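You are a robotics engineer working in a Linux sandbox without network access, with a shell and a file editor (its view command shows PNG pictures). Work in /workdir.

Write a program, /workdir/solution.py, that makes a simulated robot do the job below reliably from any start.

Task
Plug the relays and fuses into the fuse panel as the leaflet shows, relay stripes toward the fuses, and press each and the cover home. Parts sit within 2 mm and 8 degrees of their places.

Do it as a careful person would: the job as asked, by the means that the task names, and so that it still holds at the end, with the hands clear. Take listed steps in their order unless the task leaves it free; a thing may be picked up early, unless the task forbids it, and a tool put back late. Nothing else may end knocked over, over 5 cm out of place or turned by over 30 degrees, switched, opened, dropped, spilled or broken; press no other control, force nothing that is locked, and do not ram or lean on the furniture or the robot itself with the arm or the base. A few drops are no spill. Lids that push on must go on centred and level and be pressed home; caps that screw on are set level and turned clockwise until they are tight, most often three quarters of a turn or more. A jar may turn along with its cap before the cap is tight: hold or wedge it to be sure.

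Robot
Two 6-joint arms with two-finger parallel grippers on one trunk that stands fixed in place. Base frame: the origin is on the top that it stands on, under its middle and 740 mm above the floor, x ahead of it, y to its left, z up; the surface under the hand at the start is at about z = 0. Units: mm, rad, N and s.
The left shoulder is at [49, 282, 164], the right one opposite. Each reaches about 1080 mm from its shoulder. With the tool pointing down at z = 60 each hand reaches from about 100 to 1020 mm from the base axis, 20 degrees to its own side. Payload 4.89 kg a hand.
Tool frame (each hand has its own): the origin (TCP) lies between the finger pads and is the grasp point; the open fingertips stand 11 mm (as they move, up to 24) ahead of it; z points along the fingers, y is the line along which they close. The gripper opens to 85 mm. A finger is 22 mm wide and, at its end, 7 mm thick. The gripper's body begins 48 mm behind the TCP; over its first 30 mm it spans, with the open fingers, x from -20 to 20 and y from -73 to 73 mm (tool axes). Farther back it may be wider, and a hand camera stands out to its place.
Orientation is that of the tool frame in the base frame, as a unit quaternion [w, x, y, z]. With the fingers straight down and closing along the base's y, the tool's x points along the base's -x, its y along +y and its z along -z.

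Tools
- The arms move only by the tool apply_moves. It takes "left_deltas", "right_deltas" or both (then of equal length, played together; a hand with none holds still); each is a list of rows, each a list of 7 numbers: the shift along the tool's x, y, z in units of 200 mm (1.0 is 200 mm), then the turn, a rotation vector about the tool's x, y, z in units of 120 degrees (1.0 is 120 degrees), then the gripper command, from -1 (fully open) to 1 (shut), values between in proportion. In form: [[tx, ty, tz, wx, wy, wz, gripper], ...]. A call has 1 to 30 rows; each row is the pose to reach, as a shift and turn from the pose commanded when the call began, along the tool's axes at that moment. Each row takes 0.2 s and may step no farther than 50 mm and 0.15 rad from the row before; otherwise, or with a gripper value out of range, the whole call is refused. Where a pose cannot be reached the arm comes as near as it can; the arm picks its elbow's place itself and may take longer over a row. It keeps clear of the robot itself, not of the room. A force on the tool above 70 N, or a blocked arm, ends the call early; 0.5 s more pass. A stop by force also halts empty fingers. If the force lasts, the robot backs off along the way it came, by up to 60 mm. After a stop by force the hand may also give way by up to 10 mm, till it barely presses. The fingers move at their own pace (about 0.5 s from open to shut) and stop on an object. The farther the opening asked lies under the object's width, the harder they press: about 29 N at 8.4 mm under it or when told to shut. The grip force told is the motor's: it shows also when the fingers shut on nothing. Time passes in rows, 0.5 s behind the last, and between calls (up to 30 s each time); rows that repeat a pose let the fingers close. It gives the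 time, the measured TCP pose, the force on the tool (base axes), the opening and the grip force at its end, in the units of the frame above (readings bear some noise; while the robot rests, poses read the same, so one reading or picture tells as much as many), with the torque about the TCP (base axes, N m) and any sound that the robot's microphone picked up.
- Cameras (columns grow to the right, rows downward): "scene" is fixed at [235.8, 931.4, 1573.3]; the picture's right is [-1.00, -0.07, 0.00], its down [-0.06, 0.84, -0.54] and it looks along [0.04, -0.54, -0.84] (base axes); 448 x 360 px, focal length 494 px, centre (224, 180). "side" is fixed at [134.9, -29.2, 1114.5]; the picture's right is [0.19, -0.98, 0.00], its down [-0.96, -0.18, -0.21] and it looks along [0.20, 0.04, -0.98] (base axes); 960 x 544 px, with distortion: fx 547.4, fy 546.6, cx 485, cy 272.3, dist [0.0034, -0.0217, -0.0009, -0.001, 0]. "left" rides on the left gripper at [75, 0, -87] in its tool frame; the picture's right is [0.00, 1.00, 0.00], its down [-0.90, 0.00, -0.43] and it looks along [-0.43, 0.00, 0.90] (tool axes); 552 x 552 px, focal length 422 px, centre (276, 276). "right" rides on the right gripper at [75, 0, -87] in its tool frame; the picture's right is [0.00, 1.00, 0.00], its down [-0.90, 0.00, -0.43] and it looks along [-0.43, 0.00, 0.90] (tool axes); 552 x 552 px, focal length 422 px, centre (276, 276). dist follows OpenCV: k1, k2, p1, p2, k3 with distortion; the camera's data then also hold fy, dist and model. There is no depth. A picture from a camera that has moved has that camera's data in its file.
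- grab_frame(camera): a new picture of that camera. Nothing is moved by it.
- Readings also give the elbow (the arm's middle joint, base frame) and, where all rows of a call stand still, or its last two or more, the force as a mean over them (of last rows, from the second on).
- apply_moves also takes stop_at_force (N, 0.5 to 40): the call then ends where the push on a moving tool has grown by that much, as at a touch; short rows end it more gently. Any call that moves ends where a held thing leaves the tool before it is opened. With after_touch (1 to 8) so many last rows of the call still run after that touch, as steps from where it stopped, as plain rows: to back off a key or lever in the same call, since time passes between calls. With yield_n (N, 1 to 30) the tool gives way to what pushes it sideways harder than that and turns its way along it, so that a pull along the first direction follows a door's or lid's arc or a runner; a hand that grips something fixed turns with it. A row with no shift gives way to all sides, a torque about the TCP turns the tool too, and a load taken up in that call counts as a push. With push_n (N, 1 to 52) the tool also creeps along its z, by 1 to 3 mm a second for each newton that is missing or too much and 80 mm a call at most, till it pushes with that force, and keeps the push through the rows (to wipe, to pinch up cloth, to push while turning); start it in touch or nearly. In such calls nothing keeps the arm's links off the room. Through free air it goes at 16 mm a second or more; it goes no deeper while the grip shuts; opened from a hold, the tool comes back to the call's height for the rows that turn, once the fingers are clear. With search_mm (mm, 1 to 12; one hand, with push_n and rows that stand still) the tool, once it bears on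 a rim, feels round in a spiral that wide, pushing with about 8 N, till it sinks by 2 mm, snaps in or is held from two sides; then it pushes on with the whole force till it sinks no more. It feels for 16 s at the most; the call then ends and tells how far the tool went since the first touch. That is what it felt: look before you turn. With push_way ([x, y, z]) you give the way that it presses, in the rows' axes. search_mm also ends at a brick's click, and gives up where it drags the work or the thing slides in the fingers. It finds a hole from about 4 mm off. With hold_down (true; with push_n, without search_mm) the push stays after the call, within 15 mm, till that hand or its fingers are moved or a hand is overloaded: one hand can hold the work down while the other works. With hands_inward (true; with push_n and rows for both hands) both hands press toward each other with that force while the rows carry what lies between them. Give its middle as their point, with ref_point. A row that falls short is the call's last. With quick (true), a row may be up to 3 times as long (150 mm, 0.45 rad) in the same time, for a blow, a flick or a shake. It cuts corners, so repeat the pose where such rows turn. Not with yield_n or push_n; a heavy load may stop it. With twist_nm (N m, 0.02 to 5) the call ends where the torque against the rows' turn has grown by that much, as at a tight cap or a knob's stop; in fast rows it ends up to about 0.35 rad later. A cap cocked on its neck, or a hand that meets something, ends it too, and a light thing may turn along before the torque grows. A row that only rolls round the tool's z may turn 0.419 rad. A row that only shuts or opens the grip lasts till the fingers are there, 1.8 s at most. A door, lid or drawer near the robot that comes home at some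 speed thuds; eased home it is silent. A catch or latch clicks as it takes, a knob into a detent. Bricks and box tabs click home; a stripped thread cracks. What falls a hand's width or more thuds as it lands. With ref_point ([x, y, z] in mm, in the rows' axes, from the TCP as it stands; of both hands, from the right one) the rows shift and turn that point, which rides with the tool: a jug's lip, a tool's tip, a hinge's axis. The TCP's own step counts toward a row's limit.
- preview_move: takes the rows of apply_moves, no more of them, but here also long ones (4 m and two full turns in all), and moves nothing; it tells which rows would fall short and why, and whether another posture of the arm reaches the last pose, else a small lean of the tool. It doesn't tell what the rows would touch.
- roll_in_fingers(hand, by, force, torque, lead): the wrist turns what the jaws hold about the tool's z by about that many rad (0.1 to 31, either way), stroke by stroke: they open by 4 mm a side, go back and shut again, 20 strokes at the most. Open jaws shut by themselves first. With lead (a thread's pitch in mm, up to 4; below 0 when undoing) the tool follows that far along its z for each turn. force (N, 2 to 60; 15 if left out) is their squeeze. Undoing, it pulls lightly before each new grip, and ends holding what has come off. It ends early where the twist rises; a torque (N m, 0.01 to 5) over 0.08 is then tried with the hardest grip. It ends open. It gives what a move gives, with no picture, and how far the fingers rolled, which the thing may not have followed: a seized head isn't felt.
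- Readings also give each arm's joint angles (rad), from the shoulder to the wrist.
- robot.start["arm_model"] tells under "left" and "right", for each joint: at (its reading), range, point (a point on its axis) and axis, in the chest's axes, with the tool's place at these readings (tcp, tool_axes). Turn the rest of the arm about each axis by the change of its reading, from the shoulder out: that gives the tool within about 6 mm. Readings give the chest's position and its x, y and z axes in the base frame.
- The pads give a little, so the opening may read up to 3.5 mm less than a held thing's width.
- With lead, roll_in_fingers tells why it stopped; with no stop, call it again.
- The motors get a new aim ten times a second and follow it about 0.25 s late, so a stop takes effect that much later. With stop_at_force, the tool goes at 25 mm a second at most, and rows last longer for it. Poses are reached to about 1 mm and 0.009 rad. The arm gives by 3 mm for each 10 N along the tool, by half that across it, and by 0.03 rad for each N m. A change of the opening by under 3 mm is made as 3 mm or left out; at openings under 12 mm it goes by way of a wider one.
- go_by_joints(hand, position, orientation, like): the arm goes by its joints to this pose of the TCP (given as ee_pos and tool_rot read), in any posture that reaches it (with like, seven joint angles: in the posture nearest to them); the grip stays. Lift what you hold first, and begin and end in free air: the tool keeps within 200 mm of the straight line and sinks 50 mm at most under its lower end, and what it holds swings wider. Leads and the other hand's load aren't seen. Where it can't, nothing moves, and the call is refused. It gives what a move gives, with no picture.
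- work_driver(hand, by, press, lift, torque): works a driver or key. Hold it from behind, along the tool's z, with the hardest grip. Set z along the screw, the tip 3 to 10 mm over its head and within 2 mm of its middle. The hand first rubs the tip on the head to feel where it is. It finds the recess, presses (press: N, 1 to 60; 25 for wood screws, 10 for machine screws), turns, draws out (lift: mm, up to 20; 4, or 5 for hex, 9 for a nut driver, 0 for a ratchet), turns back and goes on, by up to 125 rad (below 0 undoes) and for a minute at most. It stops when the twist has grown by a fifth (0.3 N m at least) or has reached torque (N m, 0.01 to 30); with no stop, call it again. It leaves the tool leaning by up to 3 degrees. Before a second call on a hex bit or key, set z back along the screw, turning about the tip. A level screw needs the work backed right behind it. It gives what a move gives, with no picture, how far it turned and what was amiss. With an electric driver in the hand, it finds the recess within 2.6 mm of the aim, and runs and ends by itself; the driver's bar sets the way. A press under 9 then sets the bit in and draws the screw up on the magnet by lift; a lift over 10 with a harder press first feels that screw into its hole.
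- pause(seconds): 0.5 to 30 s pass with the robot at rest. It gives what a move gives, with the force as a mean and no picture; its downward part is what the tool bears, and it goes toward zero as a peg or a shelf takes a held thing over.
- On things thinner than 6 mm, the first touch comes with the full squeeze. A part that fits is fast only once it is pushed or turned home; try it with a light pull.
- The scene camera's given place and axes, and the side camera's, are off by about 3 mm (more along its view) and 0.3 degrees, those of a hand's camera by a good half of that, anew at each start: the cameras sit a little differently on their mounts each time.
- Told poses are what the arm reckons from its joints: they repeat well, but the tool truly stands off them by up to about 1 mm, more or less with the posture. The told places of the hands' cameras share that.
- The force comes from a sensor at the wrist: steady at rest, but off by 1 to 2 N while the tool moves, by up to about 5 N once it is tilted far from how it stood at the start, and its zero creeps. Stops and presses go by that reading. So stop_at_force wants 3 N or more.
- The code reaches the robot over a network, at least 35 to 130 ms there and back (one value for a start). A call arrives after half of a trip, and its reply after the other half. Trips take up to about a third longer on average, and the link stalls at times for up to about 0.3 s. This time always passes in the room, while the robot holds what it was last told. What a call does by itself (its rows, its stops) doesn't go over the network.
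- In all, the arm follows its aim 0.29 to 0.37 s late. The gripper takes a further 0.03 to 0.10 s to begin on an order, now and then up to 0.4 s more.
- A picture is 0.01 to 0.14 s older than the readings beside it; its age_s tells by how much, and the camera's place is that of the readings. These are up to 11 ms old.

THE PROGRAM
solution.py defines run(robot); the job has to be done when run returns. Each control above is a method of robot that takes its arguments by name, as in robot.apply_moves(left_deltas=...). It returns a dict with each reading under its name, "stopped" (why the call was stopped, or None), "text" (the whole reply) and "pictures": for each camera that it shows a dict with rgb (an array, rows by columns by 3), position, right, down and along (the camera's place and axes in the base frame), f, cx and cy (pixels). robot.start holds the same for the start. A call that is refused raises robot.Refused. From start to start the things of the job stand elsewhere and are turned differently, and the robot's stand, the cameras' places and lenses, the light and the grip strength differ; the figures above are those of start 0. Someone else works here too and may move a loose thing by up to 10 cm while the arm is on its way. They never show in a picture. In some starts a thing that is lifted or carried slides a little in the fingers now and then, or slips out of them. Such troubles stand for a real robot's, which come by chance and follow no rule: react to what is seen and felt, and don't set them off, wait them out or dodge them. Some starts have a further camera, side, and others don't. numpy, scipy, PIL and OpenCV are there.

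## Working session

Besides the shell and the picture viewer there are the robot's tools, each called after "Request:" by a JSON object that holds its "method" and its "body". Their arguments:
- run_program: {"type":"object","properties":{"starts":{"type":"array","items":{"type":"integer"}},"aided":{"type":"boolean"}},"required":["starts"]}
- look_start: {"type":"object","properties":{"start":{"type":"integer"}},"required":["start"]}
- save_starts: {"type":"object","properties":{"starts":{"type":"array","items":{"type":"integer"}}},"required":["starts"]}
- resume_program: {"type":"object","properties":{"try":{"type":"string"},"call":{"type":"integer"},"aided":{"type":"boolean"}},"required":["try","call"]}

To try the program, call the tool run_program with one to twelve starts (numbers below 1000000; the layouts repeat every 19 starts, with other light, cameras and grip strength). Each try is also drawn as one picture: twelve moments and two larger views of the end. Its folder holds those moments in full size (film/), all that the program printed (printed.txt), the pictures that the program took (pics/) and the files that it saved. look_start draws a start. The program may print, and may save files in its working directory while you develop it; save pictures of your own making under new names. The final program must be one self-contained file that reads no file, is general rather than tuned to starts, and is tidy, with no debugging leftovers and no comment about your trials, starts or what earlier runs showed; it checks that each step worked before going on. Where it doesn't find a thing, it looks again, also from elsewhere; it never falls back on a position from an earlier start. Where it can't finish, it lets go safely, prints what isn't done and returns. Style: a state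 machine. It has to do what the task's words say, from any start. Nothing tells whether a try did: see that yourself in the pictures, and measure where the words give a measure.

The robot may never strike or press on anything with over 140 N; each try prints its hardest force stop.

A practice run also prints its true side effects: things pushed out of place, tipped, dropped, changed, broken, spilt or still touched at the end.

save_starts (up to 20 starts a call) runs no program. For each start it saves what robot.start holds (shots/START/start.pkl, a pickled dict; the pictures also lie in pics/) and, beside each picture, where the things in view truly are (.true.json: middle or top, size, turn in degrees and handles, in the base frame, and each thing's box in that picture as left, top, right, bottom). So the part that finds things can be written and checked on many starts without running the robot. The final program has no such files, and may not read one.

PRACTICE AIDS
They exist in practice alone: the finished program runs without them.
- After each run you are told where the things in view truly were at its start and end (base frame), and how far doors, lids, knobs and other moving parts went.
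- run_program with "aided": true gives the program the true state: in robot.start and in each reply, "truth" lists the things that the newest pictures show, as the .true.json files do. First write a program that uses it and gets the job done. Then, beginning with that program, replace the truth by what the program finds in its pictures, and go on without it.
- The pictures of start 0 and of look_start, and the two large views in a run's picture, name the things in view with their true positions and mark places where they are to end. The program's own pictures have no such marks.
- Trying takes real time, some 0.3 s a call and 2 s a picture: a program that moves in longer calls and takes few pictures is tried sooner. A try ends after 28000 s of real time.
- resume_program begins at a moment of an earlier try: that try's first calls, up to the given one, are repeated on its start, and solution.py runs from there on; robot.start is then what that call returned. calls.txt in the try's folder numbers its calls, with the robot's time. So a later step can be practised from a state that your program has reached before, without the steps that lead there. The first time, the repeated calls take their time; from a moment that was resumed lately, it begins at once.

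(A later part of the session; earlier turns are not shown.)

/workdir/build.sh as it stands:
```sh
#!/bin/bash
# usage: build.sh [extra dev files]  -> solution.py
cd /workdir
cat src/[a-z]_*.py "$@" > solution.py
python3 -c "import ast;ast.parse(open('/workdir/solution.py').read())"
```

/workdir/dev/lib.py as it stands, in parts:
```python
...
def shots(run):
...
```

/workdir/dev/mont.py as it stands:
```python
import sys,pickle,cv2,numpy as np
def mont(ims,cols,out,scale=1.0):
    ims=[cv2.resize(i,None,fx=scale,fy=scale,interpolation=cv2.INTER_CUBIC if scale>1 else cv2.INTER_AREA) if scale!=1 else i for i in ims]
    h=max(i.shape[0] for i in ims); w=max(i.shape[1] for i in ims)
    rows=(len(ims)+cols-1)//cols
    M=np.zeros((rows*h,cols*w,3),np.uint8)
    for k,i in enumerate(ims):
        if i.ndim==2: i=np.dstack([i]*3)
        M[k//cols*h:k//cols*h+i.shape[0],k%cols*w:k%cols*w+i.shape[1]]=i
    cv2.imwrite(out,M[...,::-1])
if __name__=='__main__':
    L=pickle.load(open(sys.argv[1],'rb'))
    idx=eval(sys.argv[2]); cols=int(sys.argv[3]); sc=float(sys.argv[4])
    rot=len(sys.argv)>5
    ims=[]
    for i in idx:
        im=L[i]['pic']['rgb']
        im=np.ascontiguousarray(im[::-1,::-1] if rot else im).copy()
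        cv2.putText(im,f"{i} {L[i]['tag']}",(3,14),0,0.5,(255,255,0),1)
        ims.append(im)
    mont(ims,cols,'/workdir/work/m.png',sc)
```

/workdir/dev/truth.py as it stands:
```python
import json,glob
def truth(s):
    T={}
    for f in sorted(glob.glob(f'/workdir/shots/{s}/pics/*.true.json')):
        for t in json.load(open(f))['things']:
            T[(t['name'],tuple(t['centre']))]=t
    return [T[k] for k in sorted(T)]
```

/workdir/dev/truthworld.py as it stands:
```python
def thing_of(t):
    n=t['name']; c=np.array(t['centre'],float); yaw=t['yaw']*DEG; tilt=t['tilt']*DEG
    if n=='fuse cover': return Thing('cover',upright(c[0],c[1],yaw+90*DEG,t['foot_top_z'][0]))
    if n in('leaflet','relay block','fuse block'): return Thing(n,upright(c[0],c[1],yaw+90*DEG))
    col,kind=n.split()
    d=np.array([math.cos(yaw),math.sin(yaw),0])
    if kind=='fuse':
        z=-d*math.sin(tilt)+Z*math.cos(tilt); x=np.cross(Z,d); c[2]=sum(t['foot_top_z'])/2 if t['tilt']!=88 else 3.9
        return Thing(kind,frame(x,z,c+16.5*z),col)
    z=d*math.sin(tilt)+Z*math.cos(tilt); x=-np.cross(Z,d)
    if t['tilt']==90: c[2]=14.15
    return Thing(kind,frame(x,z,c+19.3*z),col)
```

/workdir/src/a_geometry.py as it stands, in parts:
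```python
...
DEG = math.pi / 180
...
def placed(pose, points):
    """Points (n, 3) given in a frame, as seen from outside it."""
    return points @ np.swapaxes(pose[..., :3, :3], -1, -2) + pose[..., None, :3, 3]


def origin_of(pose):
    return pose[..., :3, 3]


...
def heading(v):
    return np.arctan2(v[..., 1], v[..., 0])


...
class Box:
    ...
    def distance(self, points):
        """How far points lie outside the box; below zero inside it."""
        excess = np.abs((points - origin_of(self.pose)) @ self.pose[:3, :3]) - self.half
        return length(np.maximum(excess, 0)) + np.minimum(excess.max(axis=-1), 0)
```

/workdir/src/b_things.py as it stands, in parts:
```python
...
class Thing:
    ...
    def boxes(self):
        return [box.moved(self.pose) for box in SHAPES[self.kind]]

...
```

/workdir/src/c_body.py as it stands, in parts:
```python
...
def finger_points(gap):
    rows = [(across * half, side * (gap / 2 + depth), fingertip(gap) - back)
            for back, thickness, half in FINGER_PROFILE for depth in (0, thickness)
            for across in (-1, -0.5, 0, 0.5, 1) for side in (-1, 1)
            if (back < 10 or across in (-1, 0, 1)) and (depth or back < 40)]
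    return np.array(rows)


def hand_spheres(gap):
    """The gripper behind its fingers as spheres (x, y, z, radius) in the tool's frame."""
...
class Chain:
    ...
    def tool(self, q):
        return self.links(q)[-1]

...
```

```bash
cd /workdir; ./build.sh dev/trace.py
```

```text
(no output)
```

Request:
{"method": "run_program", "body": {"starts": [8,3,4,5], "aided": true}}

```text
start 8: the program ran to its end; ended at 3043 s after 1775 calls; force stops 1, the hardest at 70 N; side effects: none; picture: runs/017_start8/film.png
truly, at the start (base frame, mm): black relay middle [186.0, 370.0, 14.0], turned 26.0 degrees; blue relay middle [337.0, 95.0, 14.0], turned -36.0 degrees; black relay middle [104.0, 314.0, 14.0], turned -117.0 degrees; white relay middle [91.0, -22.0, 14.0], turned 46.0 degrees; blue relay middle [353.0, 208.0, 14.0], turned -60.0 degrees; green fuse middle [378.0, -366.0, 4.0], turned -122.0 degrees; yellow fuse middle [218.0, -234.0, 4.0], turned -85.0 degrees; red fuse middle [65.0, -297.0, 4.0], turned -57.0 degrees; green fuse middle [395.0, -258.0, 4.0], turned 79.0 degrees; orange fuse middle [86.0, -193.0, 4.0], turned 38.0 degrees; blue fuse middle [234.0, -513.0, 4.0], turned -34.0 degrees; yellow fuse middle [316.0, -304.0, 4.0], turned -59.0 degrees; orange fuse middle [299.0, -145.0, 4.0], turned -102.0 degrees; fuse cover middle [370.0, -63.0, 14.0], turned 84.0 degrees; leaflet middle [539.0, -60.0, 133.0], turned -90.0 degrees
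truly, at the end (base frame, mm): black relay middle [254.0, -60.0, 34.0], turned -90.0 degrees; blue relay middle [254.0, -12.0, 34.0], turned -90.0 degrees; black relay middle [254.0, 36.0, 34.0], turned -90.0 degrees; white relay middle [254.0, -108.0, 34.0], turned -90.0 degrees; blue relay middle [254.0, -156.0, 34.0], turned -90.0 degrees; green fuse middle [190.0, -46.0, 31.0], turned 90.0 degrees; yellow fuse middle [190.0, -127.0, 31.0], turned 90.0 degrees; red fuse middle [190.0, -19.0, 31.0], turned 90.0 degrees; green fuse middle [190.0, 35.0, 31.0], turned 90.0 degrees; orange fuse middle [190.0, -154.0, 31.0], turned 90.0 degrees; blue fuse middle [190.0, -100.0, 31.0], turned 90.0 degrees; yellow fuse middle [190.0, 8.0, 31.0], turned -90.0 degrees; orange fuse middle [190.0, -73.0, 31.0], turned 90.0 degrees; fuse cover middle [190.0, -60.0, 40.0], turned -90.0 degrees
All parts and the cover are pressed home.
S S lDlDlFlip lFlip lip lFlip lip lFlip lFlFlip lip lllFlip lDlFlip lFlip lFlip lFlip C lip  t3043 r1563

start 3: the program ran to its end; ended at 6064 s after 4381 calls; force stops 0; side effects: none; picture: runs/017_start3/film.png
truly, at the start (base frame, mm): black relay middle [203.0, 181.0, 14.0], turned -166.0 degrees; blue relay middle [214.0, -8.0, 14.0], turned -39.0 degrees; black relay middle [217.0, 103.0, 14.0], turned -93.0 degrees; white relay middle [378.0, 315.0, 14.0], turned 151.0 degrees; blue relay middle [352.0, 35.0, 19.0], turned 6.0 degrees; green fuse middle [196.0, -100.0, 4.0], turned -175.0 degrees; yellow fuse middle [214.0, -275.0, 4.0], turned -165.0 degrees; red fuse middle [434.0, -407.0, 4.0], turned 9.0 degrees; green fuse middle [175.0, -363.0, 4.0], turned 138.0 degrees; orange fuse middle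 [461.0, -319.0, 4.0], turned -19.0 degrees; blue fuse middle [496.0, -398.0, 4.0], turned -47.0 degrees; yellow fuse middle [383.0, -260.0, 4.0], turned -34.0 degrees; orange fuse middle [500.0, -179.0, 4.0], turned -28.0 degrees; fuse cover middle [449.0, -21.0, 14.0], turned 99.0 degrees; leaflet middle [639.0, -110.0, 133.0], turned -90.0 degrees; relay block middle [320.0, 175.0, 11.0], turned -90.0 degrees
truly, at the end (base frame, mm): black relay middle [203.0, 181.0, 14.0], turned -166.0 degrees; blue relay middle [214.0, -8.0, 14.0], turned -39.0 degrees; black relay middle [217.0, 103.0, 14.0], turned -93.0 degrees; white relay middle [378.0, 315.0, 14.0], turned 151.0 degrees; blue relay middle [352.0, 35.0, 19.0], turned 6.0 degrees; green fuse middle [196.0, -100.0, 4.0], turned -175.0 degrees; yellow fuse middle [214.0, -275.0, 4.0], turned -165.0 degrees; red fuse middle [434.0, -407.0, 4.0], turned 9.0 degrees; green fuse middle [175.0, -363.0, 4.0], turned 138.0 degrees; orange fuse middle [461.0, -319.0, 4.0], turned -19.0 degrees; blue fuse middle [496.0, -398.0, 4.0], turned -47.0 degrees; yellow fuse middle [383.0, -260.0, 4.0], turned -34.0 degrees; orange fuse middle [500.0, -179.0, 4.0], turned -28.0 degrees; fuse cover middle [449.0, -21.0, 14.0], turned 99.0 degrees
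Not done: black relay, black relay, blue relay, blue relay, white relay, yellow fuse, yellow fuse, green fuse, green fuse, orange fuse, orange fuse, red fuse, blue fuse, cover
S S S S S S S S S S S S S  t6064 r2513

start 4: the program ran to its end; ended at 5933 s after 4330 calls; force stops 0; side effects: none; picture: runs/017_start4/film.png
truly, at the start (base frame, mm): black relay middle [185.0, 358.0, 14.0], turned -3.0 degrees; blue relay middle [166.0, -3.0, 14.0], turned -4.0 degrees; black relay middle [361.0, 240.0, 14.0], turned 128.0 degrees; white relay middle [212.0, 99.0, 14.0], turned 105.0 degrees; blue relay middle [177.0, 307.0, 14.0], turned 98.0 degrees; green fuse middle [177.0, -277.0, 4.0], turned 136.0 degrees; yellow fuse middle [527.0, -327.0, 4.0], turned -130.0 degrees; red fuse middle [327.0, -503.0, 4.0], turned -147.0 degrees; green fuse middle [183.0, -454.0, 4.0], turned 64.0 degrees; orange fuse middle [368.0, -101.0, 4.0], turned -64.0 degrees; blue fuse middle [437.0, -267.0, 4.0], turned 75.0 degrees; yellow fuse middle [458.0, -413.0, 4.0], turned 81.0 degrees; orange fuse middle [373.0, -286.0, 4.0], turned -32.0 degrees; fuse cover middle [400.0, 62.0, 14.0], turned 80.0 degrees; leaflet middle [590.0, -49.0, 133.0], turned -92.0 degrees; relay block middle [270.0, 225.0, 11.0], turned -90.0 degrees
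truly, at the end (base frame, mm): black relay middle [185.0, 358.0, 14.0], turned -3.0 degrees; blue relay middle [166.0, -3.0, 14.0], turned -4.0 degrees; black relay middle [361.0, 240.0, 14.0], turned 128.0 degrees; white relay middle [212.0, 99.0, 14.0], turned 105.0 degrees; blue relay middle [177.0, 307.0, 14.0], turned 98.0 degrees; green fuse middle [177.0, -277.0, 4.0], turned 136.0 degrees; yellow fuse middle [527.0, -327.0, 4.0], turned -130.0 degrees; red fuse middle [327.0, -503.0, 4.0], turned -147.0 degrees; green fuse middle [183.0, -454.0, 4.0], turned 64.0 degrees; orange fuse middle [368.0, -101.0, 4.0], turned -64.0 degrees; blue fuse middle [437.0, -267.0, 4.0], turned 75.0 degrees; yellow fuse middle [458.0, -413.0, 4.0], turned 81.0 degrees; orange fuse middle [373.0, -286.0, 4.0], turned -32.0 degrees; fuse cover middle [400.0, 62.0, 14.0], turned 80.0 degrees
Not done: black relay, black relay, blue relay, blue relay, white relay, yellow fuse, yellow fuse, green fuse, green fuse, orange fuse, orange fuse, red fuse, blue fuse, cover
S S S S S S S S S S S S S  t5933 r2511

start 5: the program ran to its end; ended at 5764 s after 4066 calls; force stops 0; side effects: none; picture: runs/017_start5/film.png
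truly, at the start (base frame, mm): black relay middle [305.0, 187.0, 14.0], turned 75.0 degrees; blue relay middle [257.0, 45.0, 14.0], turned -153.0 degrees; black relay middle [107.0, 226.0, 14.0], turned 171.0 degrees; white relay middle [94.0, 170.0, 14.0], turned -20.0 degrees; blue relay middle [217.0, 291.0, 14.0], turned -134.0 degrees; green fuse middle [282.0, -530.0, 4.0], turned -178.0 degrees; yellow fuse middle [267.0, -267.0, 4.0], turned 83.0 degrees; red fuse middle [67.0, -71.0, 4.0], turned -138.0 degrees; green fuse middle [69.0, -239.0, 4.0], turned 139.0 degrees; orange fuse middle [330.0, -379.0, 4.0], turned 5.0 degrees; blue fuse middle [381.0, -308.0, 4.0], turned 22.0 degrees; yellow fuse middle [305.0, -46.0, 4.0], turned 171.0 degrees; orange fuse middle [394.0, -460.0, 4.0], turned 161.0 degrees; fuse cover middle [355.0, -110.0, 14.0], turned -90.0 degrees; leaflet middle [539.0, -110.0, 133.0], turned -90.0 degrees; relay block middle [220.0, 175.0, 11.0], turned -90.0 degrees
truly, at the end (base frame, mm): black relay middle [305.0, 187.0, 14.0], turned 75.0 degrees; blue relay middle [257.0, 45.0, 14.0], turned -153.0 degrees; black relay middle [107.0, 226.0, 14.0], turned 171.0 degrees; white relay middle [94.0, 170.0, 14.0], turned -20.0 degrees; blue relay middle [217.0, 291.0, 14.0], turned -134.0 degrees; green fuse middle [282.0, -530.0, 4.0], turned -178.0 degrees; yellow fuse middle [267.0, -267.0, 4.0], turned 83.0 degrees; red fuse middle [67.0, -71.0, 4.0], turned -138.0 degrees; green fuse middle [69.0, -239.0, 4.0], turned 139.0 degrees; orange fuse middle [330.0, -379.0, 4.0], turned 5.0 degrees; blue fuse middle [381.0, -308.0, 4.0], turned 22.0 degrees; yellow fuse middle [305.0, -46.0, 4.0], turned 171.0 degrees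; orange fuse middle [394.0, -460.0, 4.0], turned 161.0 degrees; fuse cover middle [355.0, -110.0, 14.0], turned -90.0 degrees
Not done: black relay, black relay, blue relay, blue relay, white relay, yellow fuse, yellow fuse, green fuse, green fuse, orange fuse, orange fuse, red fuse, blue fuse, cover
S S S S S S S S S S S S S  t5764 r2448
```

```bash
cd /workdir; for s in 3 4 5 8; do echo == $s; head -14 runs/017_start$s/log.txt | cut -c1-220; done
```

```text
== 3
START 0  #0 t0 r0
FIND_PANEL 0  #4 t12 r3
    stock 18 
MEASURE_PANEL 0  #33 t69 r55
    preview right hand would fall short: row 20, 21, 22, 23, 24, 25, 26, 27, 28, 29, 30 (row 20: joint 6 at its end (1 is at the shoulder); short by 2.0 mm and 2.339 rad; another pos
    preview right hand would fall short: row 20, 21, 22, 23, 24, 25, 26, 27, 28, 29, 30 (row 20: joint 6 at its end (1 is at the shoulder); short by 2.0 mm and 2.339 rad; another pos
    preview right hand would fall short: row 20, 21, 22, 23, 24, 25, 26, 27, 28, 29, 30 (row 20: joint 6 at its end (1 is at the shoulder); short by 2.0 mm and 2.339 rad; another pos
    preview right hand would fall short: row 20, 21, 22, 23, 24, 25, 26, 27, 28, 29, 30 (row 20: joint 6 at its end (1 is at the shoulder); short by 2.0 mm and 2.339 rad; another pos
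    preview right hand would fall short: row 20, 21, 22, 23, 24, 25, 26, 27, 28, 29, 30 (row 20: joint 6 at its end (1 is at the shoulder); short by 2.0 mm and 2.339 rad; another pos
    preview right hand would fall short: row 20, 21, 22, 23, 24, 25, 26, 27, 28, 29, 30 (row 20: joint 6 at its end (1 is at the shoulder); short by 2.0 mm and 2.339 rad; another pos
    preview right hand would fall short: row 20, 21, 22, 23, 24, 25, 26, 27, 28, 29, 30 (row 20: joint 6 at its end (1 is at the shoulder); short by 2.0 mm and 2.339 rad; another pos
    preview right hand would fall short: row 20, 21, 22, 23, 24, 25, 26, 27, 28, 29, 30 (row 20: joint 6 at its end (1 is at the shoulder); short by 2.0 mm and 2.339 rad; another pos
    preview right hand would fall short: row 20, 21, 22, 23, 24, 25, 26, 27, 28, 29, 30 (row 20: joint 6 at its end (1 is at the shoulder); short by 2.0 mm and 2.339 rad; another pos
    go FAILED right [ 342.2 -110.8  147.2] at [ 330.7 -118.3  136.7]
== 4
START 0  #0 t0 r0
FIND_PANEL 0  #4 t12 r3
    stock 18 
MEASURE_PANEL 0  #33 t68 r55
    preview right hand would fall short: row 20, 21, 22, 23, 24, 25, 26, 27, 28, 29, 30 (row 20: joint 6 at its end (1 is at the shoulder); short by 1.0 mm and 2.513 rad; another pos
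    preview right hand would fall short: row 20, 21, 22, 23, 24, 25, 26, 27, 28, 29, 30 (row 20: joint 6 at its end (1 is at the shoulder); short by 1.0 mm and 2.513 rad; another pos
    preview right hand would fall short: row 20, 21, 22, 23, 24, 25, 26, 27, 28, 29, 30 (row 20: joint 6 at its end (1 is at the shoulder); short by 1.0 mm and 2.513 rad; another pos
    preview right hand would fall short: row 20, 21, 22, 23, 24, 25, 26, 27, 28, 29, 30 (row 20: joint 6 at its end (1 is at the shoulder); short by 1.0 mm and 2.513 rad; another pos
    preview right hand would fall short: row 20, 21, 22, 23, 24, 25, 26, 27, 28, 29, 30 (row 20: joint 6 at its end (1 is at the shoulder); short by 1.0 mm and 2.513 rad; another pos
    preview right hand would fall short: row 20, 21, 22, 23, 24, 25, 26, 27, 28, 29, 30 (row 20: joint 6 at its end (1 is at the shoulder); short by 1.0 mm and 2.513 rad; another pos
    preview right hand would fall short: row 20, 21, 22, 23, 24, 25, 26, 27, 28, 29, 30 (row 20: joint 6 at its end (1 is at the shoulder); short by 1.0 mm and 2.513 rad; another pos
    preview right hand would fall short: row 20, 21, 22, 23, 24, 25, 26, 27, 28, 29, 30 (row 20: joint 6 at its end (1 is at the shoulder); short by 1.0 mm and 2.513 rad; another pos
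    preview right hand would fall short: row 20, 21, 22, 23, 24, 25, 26, 27, 28, 29, 30 (row 20: joint 6 at its end (1 is at the shoulder); short by 1.0 mm and 2.513 rad; another pos
    go FAILED right [288.7 -59.6 147.2] at [277.6 -66.7 136.6]
== 5
START 0  #0 t0 r0
FIND_PANEL 0  #4 t13 r4
    stock 18 
MEASURE_PANEL 0  #33 t71 r57
    preview right hand would fall short: row 21, 22, 23, 24, 25, 26, 27, 28, 29, 30 (row 21: joint 6 at its end (1 is at the shoulder); short by 2.0 mm and 2.845 rad; another posture
    preview right hand would fall short: row 21, 22, 23, 24, 25, 26, 27, 28, 29, 30 (row 21: joint 6 at its end (1 is at the shoulder); short by 2.0 mm and 2.845 rad; another posture
    preview right hand would fall short: row 21, 22, 23, 24, 25, 26, 27, 28, 29, 30 (row 21: joint 6 at its end (1 is at the shoulder); short by 2.0 mm and 2.845 rad; another posture
    preview right hand would fall short: row 21, 22, 23, 24, 25, 26, 27, 28, 29, 30 (row 21: joint 6 at its end (1 is at the shoulder); short by 2.0 mm and 2.845 rad; another posture
    preview right hand would fall short: row 21, 22, 23, 24, 25, 26, 27, 28, 29, 30 (row 21: joint 6 at its end (1 is at the shoulder); short by 2.0 mm and 2.845 rad; another posture
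    preview right hand would fall short: row 21, 22, 23, 24, 25, 26, 27, 28, 29, 30 (row 21: joint 6 at its end (1 is at the shoulder); short by 2.0 mm and 2.845 rad; another posture
    preview right hand would fall short: row 21, 22, 23, 24, 25, 26, 27, 28, 29, 30 (row 21: joint 6 at its end (1 is at the shoulder); short by 2.0 mm and 2.845 rad; another posture
    preview right hand would fall short: row 21, 22, 23, 24, 25, 26, 27, 28, 29, 30 (row 21: joint 6 at its end (1 is at the shoulder); short by 2.0 mm and 2.845 rad; another posture
    preview right hand would fall short: row 21, 22, 23, 24, 25, 26, 27, 28, 29, 30 (row 21: joint 6 at its end (1 is at the shoulder); short by 2.0 mm and 2.845 rad; another posture
    go FAILED right [ 237.4 -123.3  147.2] at [ 247.7 -123.3  136.8]
== 8
START 0  #0 t0 r0
FIND_PANEL 0  #4 t12 r4
    stock 18 
MEASURE_PANEL 0  #33 t72 r58
    preview right hand would fall short: row 20, 21, 22, 23, 24, 25, 26, 27, 28, 29, 30 (row 20: joint 6 at its end (1 is at the shoulder); short by 1.0 mm and 2.583 rad; another pos
    preview right hand would fall short: row 20, 21, 22, 23, 24, 25, 26, 27, 28, 29, 30 (row 20: joint 6 at its end (1 is at the shoulder); short by 1.0 mm and 2.583 rad; another pos
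    preview right hand would fall short: row 20, 21, 22, 23, 24, 25, 26, 27, 28, 29, 30 (row 20: joint 6 at its end (1 is at the shoulder); short by 1.0 mm and 2.583 rad; another pos
    preview right hand would fall short: row 20, 21, 22, 23, 24, 25, 26, 27, 28, 29, 30 (row 20: joint 6 at its end (1 is at the shoulder); short by 1.0 mm and 2.583 rad; another pos
    preview right hand would fall short: row 20, 21, 22, 23, 24, 25, 26, 27, 28, 29, 30 (row 20: joint 6 at its end (1 is at the shoulder); short by 1.0 mm and 2.583 rad; another pos
    preview right hand would fall short: row 20, 21, 22, 23, 24, 25, 26, 27, 28, 29, 30 (row 20: joint 6 at its end (1 is at the shoulder); short by 1.0 mm and 2.583 rad; another pos
    preview right hand would fall short: row 20, 21, 22, 23, 24, 25, 26, 27, 28, 29, 30 (row 20: joint 6 at its end (1 is at the shoulder); short by 1.0 mm and 2.583 rad; another pos
    preview right hand would fall short: row 20, 21, 22, 23, 24, 25, 26, 27, 28, 29, 30 (row 20: joint 6 at its end (1 is at the shoulder); short by 1.0 mm and 2.583 rad; another pos
    preview right hand would fall short: row 20, 21, 22, 23, 24, 25, 26, 27, 28, 29, 30 (row 20: joint 6 at its end (1 is at the shoulder); short by 1.0 mm and 2.583 rad; another pos
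    go FAILED right [241.2 -61.3 147.2] at [229.6 -68.7 136.8]
```

```bash
cd /workdir; cat src/g_find.py
```

```text
# --------------------------------------------------------------------------------------
# Finding things
# --------------------------------------------------------------------------------------

ON_THE_LEVEL = np.array([1.0, 1.0, 0.0, 0.0, 0.0, 1.0])


class TopView:
    """The table from above, put together from pictures."""

    CELL = 3.0
    POINTS = np.dstack(np.meshgrid(np.arange(-170, 860, CELL), np.arange(-780, 780, CELL), indexing="ij"))

    def __init__(self, pictures):
        self.pictures, self.lookups = pictures, {}

    def tone(self, name, height):
        """The mean of a tone at that height over the pictures that show each cell."""
        if height not in self.lookups:
            points = np.dstack([self.POINTS, np.full(self.POINTS.shape[:2], height)])
            self.lookups[height] = [(picture.project(points)[0].astype(np.float32), picture.shows(points))
                                    for picture in self.pictures]
        total, count = np.zeros((2,) + self.POINTS.shape[:2], np.float32)
        for picture, (pixels, shown) in zip(self.pictures, self.lookups[height]):
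            total += shown * sample(picture.tone(name), pixels)
            count += shown
        return total / (count + 0.05)

    def spots(self, name, height, half, count, things):
        """Places (x, y, yaw) on the table where a patch of that tone and size stands out most."""
        tone = self.tone(name, height)
        for panel in (thing for thing in things if thing.kind == "panel"):
            tone *= TABLE.moved(panel.pose).distance(np.dstack([self.POINTS, np.full(tone.shape, -10)])) < 0
        size = int((math.hypot(*half) + 15) / self.CELL)
        offsets = np.dstack(np.mgrid[-size:size + 1, -size:size + 1]) * self.CELL
        yaws = np.arange(0, 180, 180 if half[0] == half[1] else 5) * DEG
        answers = []
        for yaw in yaws:
            excess = (np.abs(offsets @ turn(Z, yaw)[:2, :2]) - half).max(axis=-1)
            inside, ring = excess < 0, (excess > 5) & (excess < 14)
            answers.append(cv2.filter2D(tone, -1, np.float32(inside / inside.sum() - 0.8 * ring / ring.sum())))
        answer, yaw = np.max(answers, axis=0), yaws[np.argmax(answers, axis=0)]
        found = []
        while len(found) < count and answer.max() > 0.08:
            cell = np.unravel_index(answer.argmax(), answer.shape)
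            found.append((*self.POINTS[cell], yaw[cell]))
            answer[length(self.POINTS - self.POINTS[cell]) < 2.2 * min(half)] = 0
        return found


def showing(pictures, point, radius, count):
    """The pictures that show the surroundings of a point best."""
    points = (point + radius * grid((-1, 0, 1), (-1, 0, 1), [0]))[None]
    shares = np.array([picture.shows(points, radius).mean() for picture in pictures])
    merits = shares - np.array([length(picture.eye - point) for picture in pictures]) / 1500
    return [pictures[index] for index in np.argsort(-merits)[:count] if shares[index] > 0.4 * shares.max() > 0]


def find_leaflet(pictures):
    fitter = Fitter("leaflet", "", pictures)
    seeds = fitter.best(upright(*grid(np.arange(440, 800, 20), np.arange(-300, 301, 30), [0]).T), 6)
    pose = fitter.climb(seeds, ON_THE_LEVEL * (15, 15, 0, 0, 0, 0.05), brood=24)[0]
    return Thing("leaflet", pose)


def find_large(kind, view, things):
    """Candidates for the panel, a block or the cover, each with its score."""
    figure, found = FIGURES[kind], []
    top = PANEL_TOP if kind == "panel" else 0.0
    for x, y, yaw in view.spots(figure.tone, 20, figure.box.half[:2], 5 if kind == "cover" else 2, things):
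        pictures = showing(view.pictures, np.array([x, y, 20]), 50, 4)
        if pictures:
            seeds = upright(x, y, yaw + np.array([0, 0, math.pi, math.pi]), top)
            pose, score = Fitter(kind, "", pictures).climb(seeds, ON_THE_LEVEL * (4, 4, 0, 0, 0, 0.04), rounds=11)
            if not intrudes(Thing(kind, pose), things):
                found.append((score, Thing(kind, pose)))
    return found


def fit_resting(fitter, kind, attitude, centre, floor, reach=4):
    steps = range(-reach, reach + 1, 4)
    x, y, yaw = grid(steps, steps, np.arange(0, 360, 5 if kind == "cover" else 15) * DEG).T
    seeds = fitter.best(at_rest(kind, attitude, centre[0] + x, centre[1] + y, yaw, floor), 5)
    return fitter.climb(seeds, ON_THE_LEVEL * (2, 2, 0, 0, 0, 0.04 if kind == "cover" else 0.1), brood=24)


def fit_tumbled(fitter, centre):
    """Fits a part in any attitude and at any height, on the first picture's ray through a point."""
    count = 2400
    way = fitter.pictures[0].eye - centre
    centres = centre + way * ((RANDOM.uniform(4, 62, count) - centre[2]) / way[2])[:, None]
    seeds = (pose_of(Rotation.random(count, RANDOM).as_matrix(), centres + RANDOM.normal(0, 2.5, (count, 3)))
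             @ shift(-fitter.pivot))
    pose = fitter.climb(fitter.best(seeds, 24), (3, 3, 4, 0.25, 0.25, 0.25), rounds=12)[0]
    # A body looks much the same when turned by quarters; the pins tell which way it is.
    return fitter.climb(fitter.best(quarter_turns(pose, fitter.pivot), 8), (1.5, 1.5, 2, 0.1, 0.1, 0.1), rounds=12)


def quarter_turns(pose, pivot):
    return pose @ shift(pivot) @ pose_of(Rotation.create_group("O").as_matrix()) @ shift(-pivot)


def intrudes(thing, others):
    """Whether a thing's body would reach into another thing."""
    body = thing.boxes()[0]
    points = placed(body.pose, grid(*[(-1, 0, 1)] * 3) * body.half)
    return any(box.distance(points).min() < -5 for box in POST + [box for other in others for box in other.boxes()])


def find_parts(kind, colour, view, things):
    """Candidates for the parts of one kind and colour, each with its score."""
    found, searches = [], [(colour, LYING[kind], 1.0)]
    if kind == "relay":
        # One that is upside down shows only its black base, which tells less.
        searches.append(("black", STANDING[kind][0], 0.8))
    for (tone, attitude, trust), floor in itertools.product(searches, (0, 23)):
        height = floor + 1.7 * attitude[1]
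        for x, y, _ in view.spots(tone, height, (11, 11), 9 if tone == "black" else 6, things):
            centre = np.array([x, y, height])
            under, pictures = floor_under(centre, things), showing(view.pictures, centre, 12, 3)
            if pictures and (under > 0) == (floor > 0):
                fitter = Fitter(kind, colour, pictures)
                part = Thing(kind, fit_resting(fitter, kind, attitude, centre, under)[0], colour)
                if not intrudes(part, things):
                    found.append((trust * fitter.evidence(part.pose), part))
    return found


def find_loose(kind, colour, view, things):
    return find_large(kind, view, things) if kind == "cover" else find_parts(kind, colour, view, things)


def choose(candidates, names, least):
    """The best candidates that fill the list of names, no two of them in one place."""
    chosen, names = [], list(names)
    for score, thing in sorted(candidates, key=lambda candidate: -candidate[0]):
        if (score > least and thing.name in names
                and all(length(thing.centre - other.centre) > 21 for other in chosen)):
            chosen.append(thing)
            names.remove(thing.name)
    return chosen


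# --------------------------------------------------------------------------------------
# Measuring things from close by
# --------------------------------------------------------------------------------------

def rectified(picture, pose, low, high, cell):
    """The brightness on a patch of a frame's x-y plane, where it is in view, and its points."""
    spots = np.dstack(np.meshgrid(*(np.arange(a, b + cell / 2, cell) for a, b in zip(low, high)), indexing="ij"))
    points = placed(pose, np.dstack([spots, np.zeros(spots.shape[:2])]))
    return sample(picture.light, picture.project(points)[0]), picture.shows(points, 8), spots


def sight_slots(picture, panel):
    """The numbers of the slots that a picture shows clearly, and their pixel positions."""
    cell, search, low = 0.25, 24, np.array([-56, -122])
    light, shown, spots = rectified(picture, panel, low, -low, cell)
    dark = cv2.morphologyEx(light, cv2.MORPH_BLACKHAT, np.ones((25, 25), np.uint8)) * shown

    def window(slot, margin=0.0, offset=0):
        first, last = (np.round((slot[:2] + sign * (slot[2:] + margin) - low) / cell).astype(int) + offset
                       for sign in (-1, 1))
        return slice(first[0], last[0] + 1), slice(first[1], last[1] + 1)

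    pattern = np.zeros_like(dark)
    for slot in SLOTS:
        pattern[window(slot)] = 1
    pattern = (pattern - cv2.blur(pattern, (17, 17)))[search:-search, search:-search]
    answer = cv2.matchTemplate(dark, pattern, cv2.TM_CCORR)
    offset = np.array(np.unravel_index(answer.argmax(), answer.shape)) - search
    numbers, middles = [], []
    for number, slot in enumerate(SLOTS):
        around = window(slot, 1.5, offset)
        contrast = np.percentile(dark[around], 85)
        weights = ramp(dark[around] / (contrast + 1e-6), 0.35, 0.65).ravel()
        if shown[around].all() and contrast > 0.2 and 0.6 < weights.sum() * cell ** 2 / (4 * slot[2] * slot[3]) < 1.4:
            numbers.append(number)
            middles.append((*weights @ spots[around].reshape(-1, 2) / weights.sum(), 0))
    return numbers, picture.project(placed(panel, np.reshape(middles, (-1, 3))))[0]


def measure_panel(pictures, panel):
    """The panel's pose and the error of the camera's mounting, from the slots in one hand's pictures."""
    sightings = [(picture, *sight_slots(picture, panel)) for picture in pictures]
    sightings = [sighting for sighting in sightings if len(sighting[1]) >= 10]
    if len(sightings) < 3:
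        return None
    spreads = np.r_[10, 10, 0.05, [1.2] * 3, [0.003] * 3, [0.35] * 3 * len(sightings)]

    def residuals(scaled):
        values = scaled * spreads
        slots = placed(panel @ upright(*values[:3]), np.c_[SLOTS[:, :2], np.zeros(len(SLOTS))])
        misses = [picture.pixels(placed(inverse(shift(sway) @ nudged(picture.told, values[3:9])), slots[numbers])) - pixels
                  for (picture, numbers, pixels), sway in zip(sightings, values[9:].reshape(-1, 3))]
        misses = np.concatenate(misses).ravel() / 0.5
        return np.r_[misses / (1 + (misses / 2) ** 2) ** 0.25, scaled]

    values = least_squares(residuals, np.zeros(len(spreads))).x * spreads
    return panel @ upright(*values[:3]), values[3:9]


def examine(thing, pictures, others):
    """Fits a thing afresh around its place, in whatever attitude it has. Returns it and the evidence."""
    kind, centre = thing.kind, thing.centre
    supports = [GROUND] + [box for other in others for box in other.boxes() if box.distance(centre) < 60]
    fitter = Fitter(kind, thing.colour, pictures, () if kind == "cover" else supports)
    floor = floor_under(centre, others)
    fits = [fit_resting(fitter, kind, attitude, centre, floor, 8) for attitude in [LYING[kind]] + STANDING[kind]]
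    pose, score = max(fits, key=lambda fit: fit[1])
    fits = [fitter.climb(np.array([pose, pose, thing.pose]), (1.5, 1.5, 2, 0.12, 0.12, 0.06), rounds=12)]
    if fits[0][1] < 0.66 and kind != "cover":
        fits.append(fit_tumbled(fitter, centre))
    tumbled, better = max(fits, key=lambda fit: fit[1])
    distance, angle = apart(pose @ shift(fitter.pivot), tumbled @ shift(fitter.pivot))
    if better > score + 0.045 and (distance > 3.5 or angle > 0.15):
        pose = tumbled
    found = Thing(kind, pose, thing.colour, facing_known=True)
    if kind != "fuse":
        found = face_relay(found, fitter) if kind == "relay" else face_cover(found, pictures)
    return found, fitter.evidence(found.pose)


def true_to_colour(thing, pictures):
    """Whether no other colour of its kind fits a thing clearly better."""
    scores = {colour: Fitter(kind, colour, pictures).score(thing.pose[None])[0]
              for kind, colour, _ in STEPS if kind == thing.kind}
    return all(score < scores[thing.colour] + 0.06 for score in scores.values())


def refit(thing, pictures):
    """The pose of a thing that may have been pushed a little, and the evidence for it."""
    fitter = Fitter(thing.kind, thing.colour, pictures)
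    spread = ON_THE_LEVEL * (2, 2, 0, 0, 0, 1.2 / fitter.figure.box.half.max())
    pose = fitter.climb(np.array([thing.pose] * 2), spread)[0]
    return pose, fitter.evidence(pose)


def face_cover(cover, pictures):
    """Turns the cover's pose so that its label, seen as print or as a dark patch, is at -x."""
    poses, signs = cover.pose @ turn(Z, [0, math.pi]), np.zeros(2)
    for (side, pose), picture in itertools.product(enumerate(poses), pictures):
        light, shown, _ = rectified(picture, pose @ frame(Z, -X, (-21, 0, 0)), (10, -50), (19, 50), 0.5)
        if abs(unit(picture.eye - cover.centre) @ pose[:3, 0]) > 0.3 and shown.mean() > 0.9:
            levels = [np.median(light[:, first:first + 12]) for first in (20, 48, 140, 168)]
            busy = [np.median(np.abs(np.diff(light[:, a:b])).mean(axis=1)) for a, b in ((64, 136), (0, 32), (168, 200))]
            signs[side] += min(abs(levels[0] - levels[1]), abs(levels[2] - levels[3])) + 3 * max(busy[0] - max(busy[1:]), 0)
    return Thing("cover", poses[signs.argmax()], facing_known=bool(signs.max() > 0.02 + 2 * signs.min()))


def stripe_contrast(pose, colour, picture):
    """How clearly a picture shows the stripe where a relay at that pose has it; NaN if that side is out of view."""
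    if unit(picture.eye - origin_of(pose)) @ pose[:3, 2] < 0.3:
        return np.nan
    light, shown, _ = rectified(picture, pose, (-14.5, -8), (10, 8), 0.5)
    if shown[:21].mean() < 0.85:
        return np.nan
    light = -light if colour == "white" else light
    ridge = np.minimum(light[6:15] - light[:9], light[6:15] - light[12:21])
    lettering = np.median(np.ptp(light[24:], axis=1))
    return min(np.percentile(ridge, 20, axis=1).max(), 2 * lettering)


def face_relay(relay, fitter):
    """Turns a relay's pose by quarters till its pins and its stripe are where the pictures show them."""
    poses = quarter_turns(relay.pose, fitter.pivot)
    contrasts = np.fmax.reduce([[stripe_contrast(pose, relay.colour, picture) for pose in poses]
                                for picture in fitter.pictures])
    scores = fitter.score(poses)
    contrasts[scores < scores.max() - 0.12] = np.nan
    merits = scores + np.nan_to_num(0.3 * ramp(contrasts, 0.04, 0.3) - 0.08)
    # Most relays lie with the stripe upright, so that is the guess where nothing tells.
    best = np.argmax(merits + 0.01 * poses[:, 2, 1])
    rival = np.nanmax(np.r_[np.delete(contrasts, best), 0])
    return Thing("relay", poses[best], relay.colour, facing_known=bool(contrasts[best] > max(0.14, 1.8 * rival)))
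```

```bash
cd /workdir; grep -h "preview" runs/017_start*/log.txt | sed -E 's/row [0-9, ]+\(/(/; s/row [0-9]+: //; s/short by.*//' | sort | uniq -c | sort -rn | head; grep -n -E "FAILED|REFUSED|70|wrong" runs/017_start8/log.txt | grep -v -E "^[0-9]+:(LOCATE|PLAN|APPROACH|PICK|CARRY|SET|PLUG|PRESS|    examine|    refit|    move)" | cut -c1-260 | head -30; grep -c . runs/017_start8/calls.txt; grep -m3 -n preview runs/017_start8/calls.txt | cut -c1-200
```

```text
   2862     preview right hand would fall short: (joint 6 at its end (1 is at the shoulder); 
   1210     preview left hand would fall short: (joint 6 at its end (1 is at the shoulder); 
     12     preview left hand would fall short: (the arm would meet the robot's body; 
      2     preview right hand would fall short: (the arm would meet the other arm; 
      1     preview right hand would fall short: (the arm would meet the robot's body; 
14:    go FAILED right [241.2 -61.3 147.2] at [229.6 -68.7 136.8]
24:    go FAILED right [240.  -68.4 147.2] at [229.6 -68.7 136.8]
34:    go FAILED right [236.3 -74.7 147.2] at [229.6 -68.7 136.8]
44:    go FAILED right [241.2 -61.3 147.2] at [229.6 -68.7 136.8]
54:    go FAILED right [229.9 -53.9 136.7] at [229.6 -68.7 136.8]
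64:    go FAILED right [247.3 -47.6 136.7] at [229.6 -68.7 136.8]
74:    go FAILED right [237.7 -98.2 190.4] at [229.6 -68.7 136.8]
84:    go FAILED right [229.9 -53.9 136.7] at [229.6 -68.7 136.8]
97:    go FAILED left [228.3 -51.7 136.7] at [239.6 -59.4 147.3]
107:    go FAILED left [236.1 -96.  190.4] at [239.6 -59.4 147.3]
117:    go FAILED left [228.3 -51.7 136.7] at [239.6 -59.4 147.3]
125:    go FAILED left [205.3 -76.5 120.5] at [239.6 -59.4 147.3]
135:    go FAILED right [239.7 -59.1 147.2] at [228.  -66.4 136.8]
145:    go FAILED right [238.4 -66.2 147.2] at [228.  -66.4 136.8]
155:    go FAILED right [234.8 -72.5 147.2] at [228.  -66.4 136.8]
165:    go FAILED right [239.7 -59.1 147.2] at [228.  -66.4 136.8]
175:    go FAILED right [245.7 -45.4 136.7] at [228.  -66.4 136.8]
184:    go FAILED right [ 95.1 295.9  77.5] at [ 412.2 -231.8  537.9]
188:    go FAILED right [ 92.2 290.1  70.1] at [ 412.2 -231.8  537.9]
193:    go FAILED right [109.8 307.5  92.1] at [ 412.2 -231.8  537.9]
217:    go FAILED left [ 65.8 248.7  67.4] at [255.8 768.9 537.4]
251:    go FAILED left [229.7 372.1  79.1] at [411.5 232.2 537. ]
259:    go FAILED right [286.3 372.1 120.3] at [ 255.1 -767.9  536.5]
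270:    go FAILED left [205.2 378.8  63.7] at [253.8 395.8 140.2]
377:    go FAILED right [ 316.7 -302.2   65.8] at [ 314.5 -298.4   79.7]
432:    go FAILED left [ 191.7 -106.6   93.2] at [330.8 104.5  65.9]
470:      #633 r [190.7  53.   70.8] F [ 1.5 -0.1  1.7] gap 29.0 8 stop off [ 0.4  0.  11.9]
471:      #636 r [190.1  52.2  70.9] F [1.3 0.2 0.5] gap 29.0 8 stop off [-0.  -0.7 11.9]
505:    go FAILED right [190.2 -24.6  94.1] at [ 354.3 -389.7   66.6]
519:      #707 l [190.6 -25.4  60. ] F [-0.8 -0.2  0.1] gap 29.0 8 stop off [-0.8 -0.9  6. ]
1775
3:3 3.5 s preview_move
5:5 7.7 s preview_move
7:7 11.9 s preview_move
```

```bash
cd /workdir; grep -h "preview" runs/017_start8/log.txt | grep -v "joint 6" | cut -c1-250 | head -8; grep -B3 -A3 -E "overload|70 N|above" runs/017_start8/log.txt | cut -c1-220 | head -30; grep -v "preview" runs/017_start8/log.txt | grep -E "^ +#" | grep -v " stop " | cut -c1-220 | head
```

```text
    preview right hand would fall short: row 28, 29, 30 (row 28: the arm would meet the robot's body; short by 11.0 mm and 0.017 rad; no clear posture reaches the last pose from here
    preview right hand would fall short: row 23, 24, 25, 26, 27, 28, 29, 30 (row 23: the arm would meet the other arm; short by 30.0 mm and 0.035 rad; no clear posture reaches the la
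    preview right hand would fall short: row 27, 28, 29 (row 27: the arm would meet the other arm; short by 5.0 mm and 0.0 rad; another posture of the arm reaches the last pose)
    preview left hand would fall short: row 29 (row 29: the arm would meet the robot's body; short by 12.0 mm and 3.979 rad; another posture of the arm reaches the last pose)
    preview left hand would fall short: row 29 (row 29: the arm would meet the robot's body; short by 12.0 mm and 3.979 rad; another posture of the arm reaches the last pose)
    preview left hand would fall short: row 29 (row 29: the arm would meet the robot's body; short by 12.0 mm and 3.979 rad; another posture of the arm reaches the last pose)
    preview left hand would fall short: row 29 (row 29: the arm would meet the robot's body; short by 12.0 mm and 3.979 rad; another posture of the arm reaches the last pose)
    preview left hand would fall short: row 29 (row 29: the arm would meet the robot's body; short by 12.0 mm and 3.979 rad; another posture of the arm reaches the last pose)
    refit pic 137 [1.3 0.2 0. ] 1.9deg ev 0.83
DRAG 9  #723 t2127 r1138
      #725 l [ 302.6 -139.3   32.6] F [-0.4 -0.4  0.7] gap 0.0 3.5 stop 
      #726 l [ 319.6 -186.    33.1] F [-0.8  1.3  4.7] gap 7.3 5 stopped in row 14 (left hand): the force on the tool passed its limit at 70 N (the readings are from after the stop); the commanded pose is now the me 
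LOCATE 9 ('fuse', 'orange') #727 t2137 r1142
    examine pic 138 [ 319.7 -185.3    4.2] z [ 2. 10.  0.] ev 0.91 True
    examine pic 139 [ 319.6 -185.7    4.2] z [ 2. 10.  0.] ev 0.87 True
      #232 r [104.9 307.4  91.7] F [ 0.4  1.2 -0.5] gap 0.0 5   right hand out of reach, approached as far as the arm can: row 1 (row 1: the arm would meet the robot's body; short by 13.0 mm and 0.017 rad)
      #233 r [105.  307.3  90.4] F [ 0.4  1.  -0.5] gap 0.0 3.5   right hand out of reach, approached as far as the arm can: row 2 (row 2: the arm would meet the robot's body; short by 3.0 mm and 0.0 rad)
      #245 r [ 76.1 249.6  52.1] F [2.2 3.  3.8] gap 0.0 5  
      #432 l [ 254.8 -165.2   58.7] F [-2.1  2.  11.6] gap 28.0 13  off [-1.1 -0.9  4.4]
      #607 l [ 190.8 -108.8   60.4] F [-1.8  1.5 11.4] gap 29.0 13  off [-0.9 -1.8  5.2]
      #641 r [190.1  54.6  64.1] F [ 1.1 -0.3 12.8] gap 29.0 13  off [-0.3  1.6  5.2]
      #726 l [ 319.6 -186.    33.1] F [-0.8  1.3  4.7] gap 7.3 5 stopped in row 14 (left hand): the force on the tool passed its limit at 70 N (the readings are from after the stop); the commanded pose is now the me 
```

```bash
cd /workdir; grep -v -E "preview" runs/017_start8/log.txt | grep -B12 -A3 "passed its limit" | cut -c1-420; grep -n "apply_moves" runs/017_start8/calls.txt | awk '{n++; if(0)print}' ; python3 - <<'EOF'
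L=open('/workdir/runs/017_start8/calls.txt').read().splitlines()
n=0
for l in L:
    if 'preview' not in l:
        n+=1
        if 722<=n<=728: print(n,l[:200])
EOF
```

```text
PRESS 8  #711 t2095 r1118
    refit pic 134 [0.7 0.4 0. ] 0.0deg ev 0.72
      #715 l [190.9 -48.3  71.8] F [-1.4  1.   2. ] gap 0.0 28 stop  heard: snap
LOCATE 9 ('fuse', 'orange') #716 t2106 r1123
    examine pic 135 [ 301.4 -138.5    4.2] z [ 2. 10.  0.] ev 0.84 True
    examine pic 136 [ 301.2 -139.1    4.2] z [ 2. 10.  0.] ev 0.82 True
PLAN 9  #720 t2113 r1128
    move left drag lean 0 open 0.0 merit 0.00 to [ 337.6 -222.3    4.6]
APPROACH 9  #720 t2113 r1133
    refit pic 137 [1.3 0.2 0. ] 1.9deg ev 0.83
DRAG 9  #723 t2127 r1138
      #725 l [ 302.6 -139.3   32.6] F [-0.4 -0.4  0.7] gap 0.0 3.5 stop 
      #726 l [ 319.6 -186.    33.1] F [-0.8  1.3  4.7] gap 7.3 5 stopped in row 14 (left hand): the force on the tool passed its limit at 70 N (the readings are from after the stop); the commanded pose is now the me 
LOCATE 9 ('fuse', 'orange') #727 t2137 r1142
    examine pic 138 [ 319.7 -185.3    4.2] z [ 2. 10.  0.] ev 0.91 True
    examine pic 139 [ 319.6 -185.7    4.2] z [ 2. 10.  0.] ev 0.87 True
722 1254 2124.8 s grab_frame
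723 1255 2127.0 s apply_moves
724 1256 2129.2 s apply_moves
725 1257 2131.8 s apply_moves
726 1258 2135.1 s apply_moves
727 1259 2136.6 s apply_moves
728 1261 2139.5 s apply_moves
```

```bash
cd /workdir; cat dev/pics.py; OMP_NUM_THREADS=1 python3 dev/pics.py 450 2 017_start8:137,138
```

```text
exec(open('/workdir/dev/lib.py').read())
# pics.py size cols run:i,j,k ...   crops around the believed part
W=int(sys.argv[1]); ims=[]
for a in sys.argv[3:]:
    run,idx=a.split(':'); S,pic=shots(run)
    for i in eval(f'[{idx}]'):
        s=S[i]; p=pic(i,False); t=Thing(*s['part']) if s['part'] else None
        if s['state']=='CARRY': t.pose=s['pose']@inverse(s['grasp'])
        uv=p.project(t.centre[None])[0][0] if t and W<552 else np.array([276.,276]); uv=np.clip(uv,W/2,552-W/2)
        im=np.uint8(255*(cv2.getRectSubPix(p.rgb,(W,W),tuple(map(float,uv-0.5)))/255.)**0.75)
        if t: draw(im,p,t.boxes(),off=uv-W/2)
        cv2.putText(im,f"{run[-2:]}:{i} {s['state']}",(2,12),0,0.4,(255,255,0)); ims.append(im)
mont(ims,int(sys.argv[2]),'work/m.png',1 if W<552 else 0.65)
```

View /workdir/work/m.png

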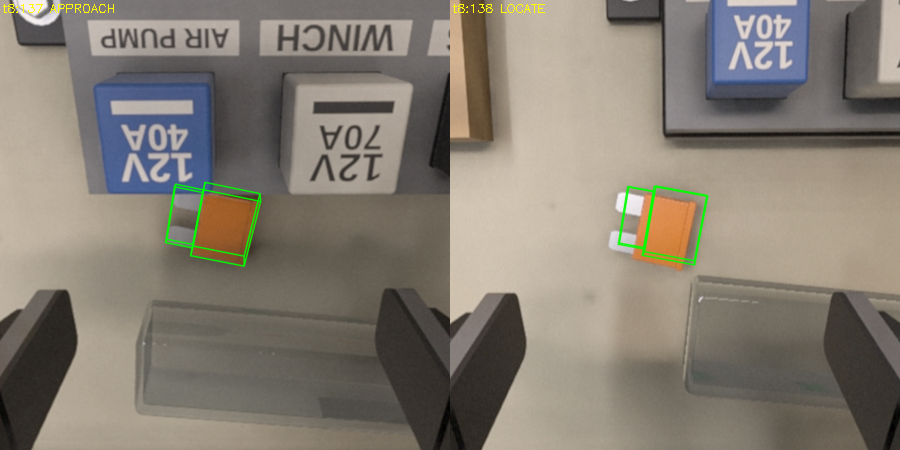

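```bash
cd /workdir; grep -v preview runs/017_start8/log.txt | grep -A22 "^LOCATE 13" | cut -c1-170; cat > /tmp/t.py <<'EOF'
exec(open('/workdir/dev/lib.py').read())
S,pic=shots('017_start8')
for i in (137,138,139):
    s=S[i]; print(i,s['cam'],[ (t[0],origin_of(t[1]).round(1),heading(t[1][:3,1])/DEG) for t in s['things'] if t[0] in('cover','panel','fuse block')])
s=S[137]; tool=s['pose']; print(tool.round(2))
cov=[Thing(*t) for t in s['things'] if t[0]=='cover'][0]
for sh in np.arange(0,1.01,0.1):
    T=tool.copy(); T[:3,3]=np.array([302.6,-139.3,32.6])+sh*np.array([36,-83,0])
    pts=placed(T,finger_points(0)); hs=hand_spheres(0)
    print(round(sh,1),[round(min(b.distance(pts).min() for b in Thing(*t).boxes()),1) for t in s['things'] if t[0] in('cover','panel')], min((b.distance(placed(T,hs[:,:3]))-hs[:,3]).min() for t in s['things'] for b in Thing(*t).boxes()).round(1))
EOF
OMP_NUM_THREADS=1 python3 /tmp/t.py
```

```text
LOCATE 13 ('cover', '') #1040 t2960 r1527
    examine pic 181 [370.4 -63.2  14. ] z [ 0.  0. 10.] ev 0.69 False
    examine pic 182 [370.4 -63.4  14. ] z [ 0.  0. 10.] ev 0.64 True
PLAN 13  #1045 t2973 r1533
    move right plug lean 5 open 58.0 merit 1.15 to [190.2 -59.6  26. ]
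APPROACH 13  #1045 t2973 r1533
PICK 13  #1048 t2980 r1536
CARRY 13  #1053 t2988 r1540
PLUG_IN 13  #1056 t2998 r1547
      #1058 r [190.  -59.4  51.9] F [ 0.9 -1.5  1. ] gap 42.0 8 stop off [-0.2  0.7  1.1]
PRESS 13  #1060 t3007 r1552
      #1063 r [190.2 -59.   77.9] F [1.  0.  1.2] gap 0.0 28 stop  heard: snap
      #1067 r [ 189.6 -143.7   78.2] F [1.1 0.4 0.8] gap 0.0 28 stop 
      #1071 r [190.5  26.   78. ] F [1.2 0.  1.4] gap 0.0 28 stop 
FINISH 14  #1072 t3033 r1560
137 left [('panel', array([220.9, -59.8,  26. ]), np.float64(90.09331451225624)), ('fuse block', array([ 220.9, -334.2,    0. ]), np.float64(90.05245174946785)), ('cover', array([372.2, -63.2,  -0. ]), np.float64(84.73763336572645))]
138 left [('panel', array([220.9, -59.8,  26. ]), np.float64(90.09331451225624)), ('fuse block', array([ 220.9, -334.2,    0. ]), np.float64(90.05245174946785)), ('cover', array([372.2, -63.2,  -0. ]), np.float64(84.73763336572645))]
139 left [('panel', array([220.9, -59.8,  26. ]), np.float64(90.09331451225624)), ('fuse block', array([ 220.9, -334.2,    0. ]), np.float64(90.05245174946785)), ('cover', array([372.2, -63.2,  -0. ]), np.float64(84.73763336572645))]
[[  -1.     -0.01    0.    301.6 ]
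 [  -0.01    1.     -0.   -138.5 ]
 [  -0.     -0.     -1.     71.9 ]
 [   0.      0.      0.      1.  ]]
0.0 [np.float64(12.5), np.float64(28.9)] 18.7
0.1 [np.float64(16.1), np.float64(24.6)] 21.9
0.2 [np.float64(19.7), np.float64(20.2)] 25.0
0.3 [np.float64(23.3), np.float64(16.4)] 28.2
0.4 [np.float64(26.9), np.float64(13.0)] 31.5
0.5 [np.float64(30.5), np.float64(9.3)] 30.3
0.6 [np.float64(34.1), np.float64(5.8)] 28.6
0.7 [np.float64(37.7), np.float64(7.9)] 28.1
0.8 [np.float64(41.9), np.float64(14.1)] 29.3
0.9 [np.float64(46.2), np.float64(21.3)] 32.0
1.0 [np.float64(50.5), np.float64(27.3)] 36.2
```

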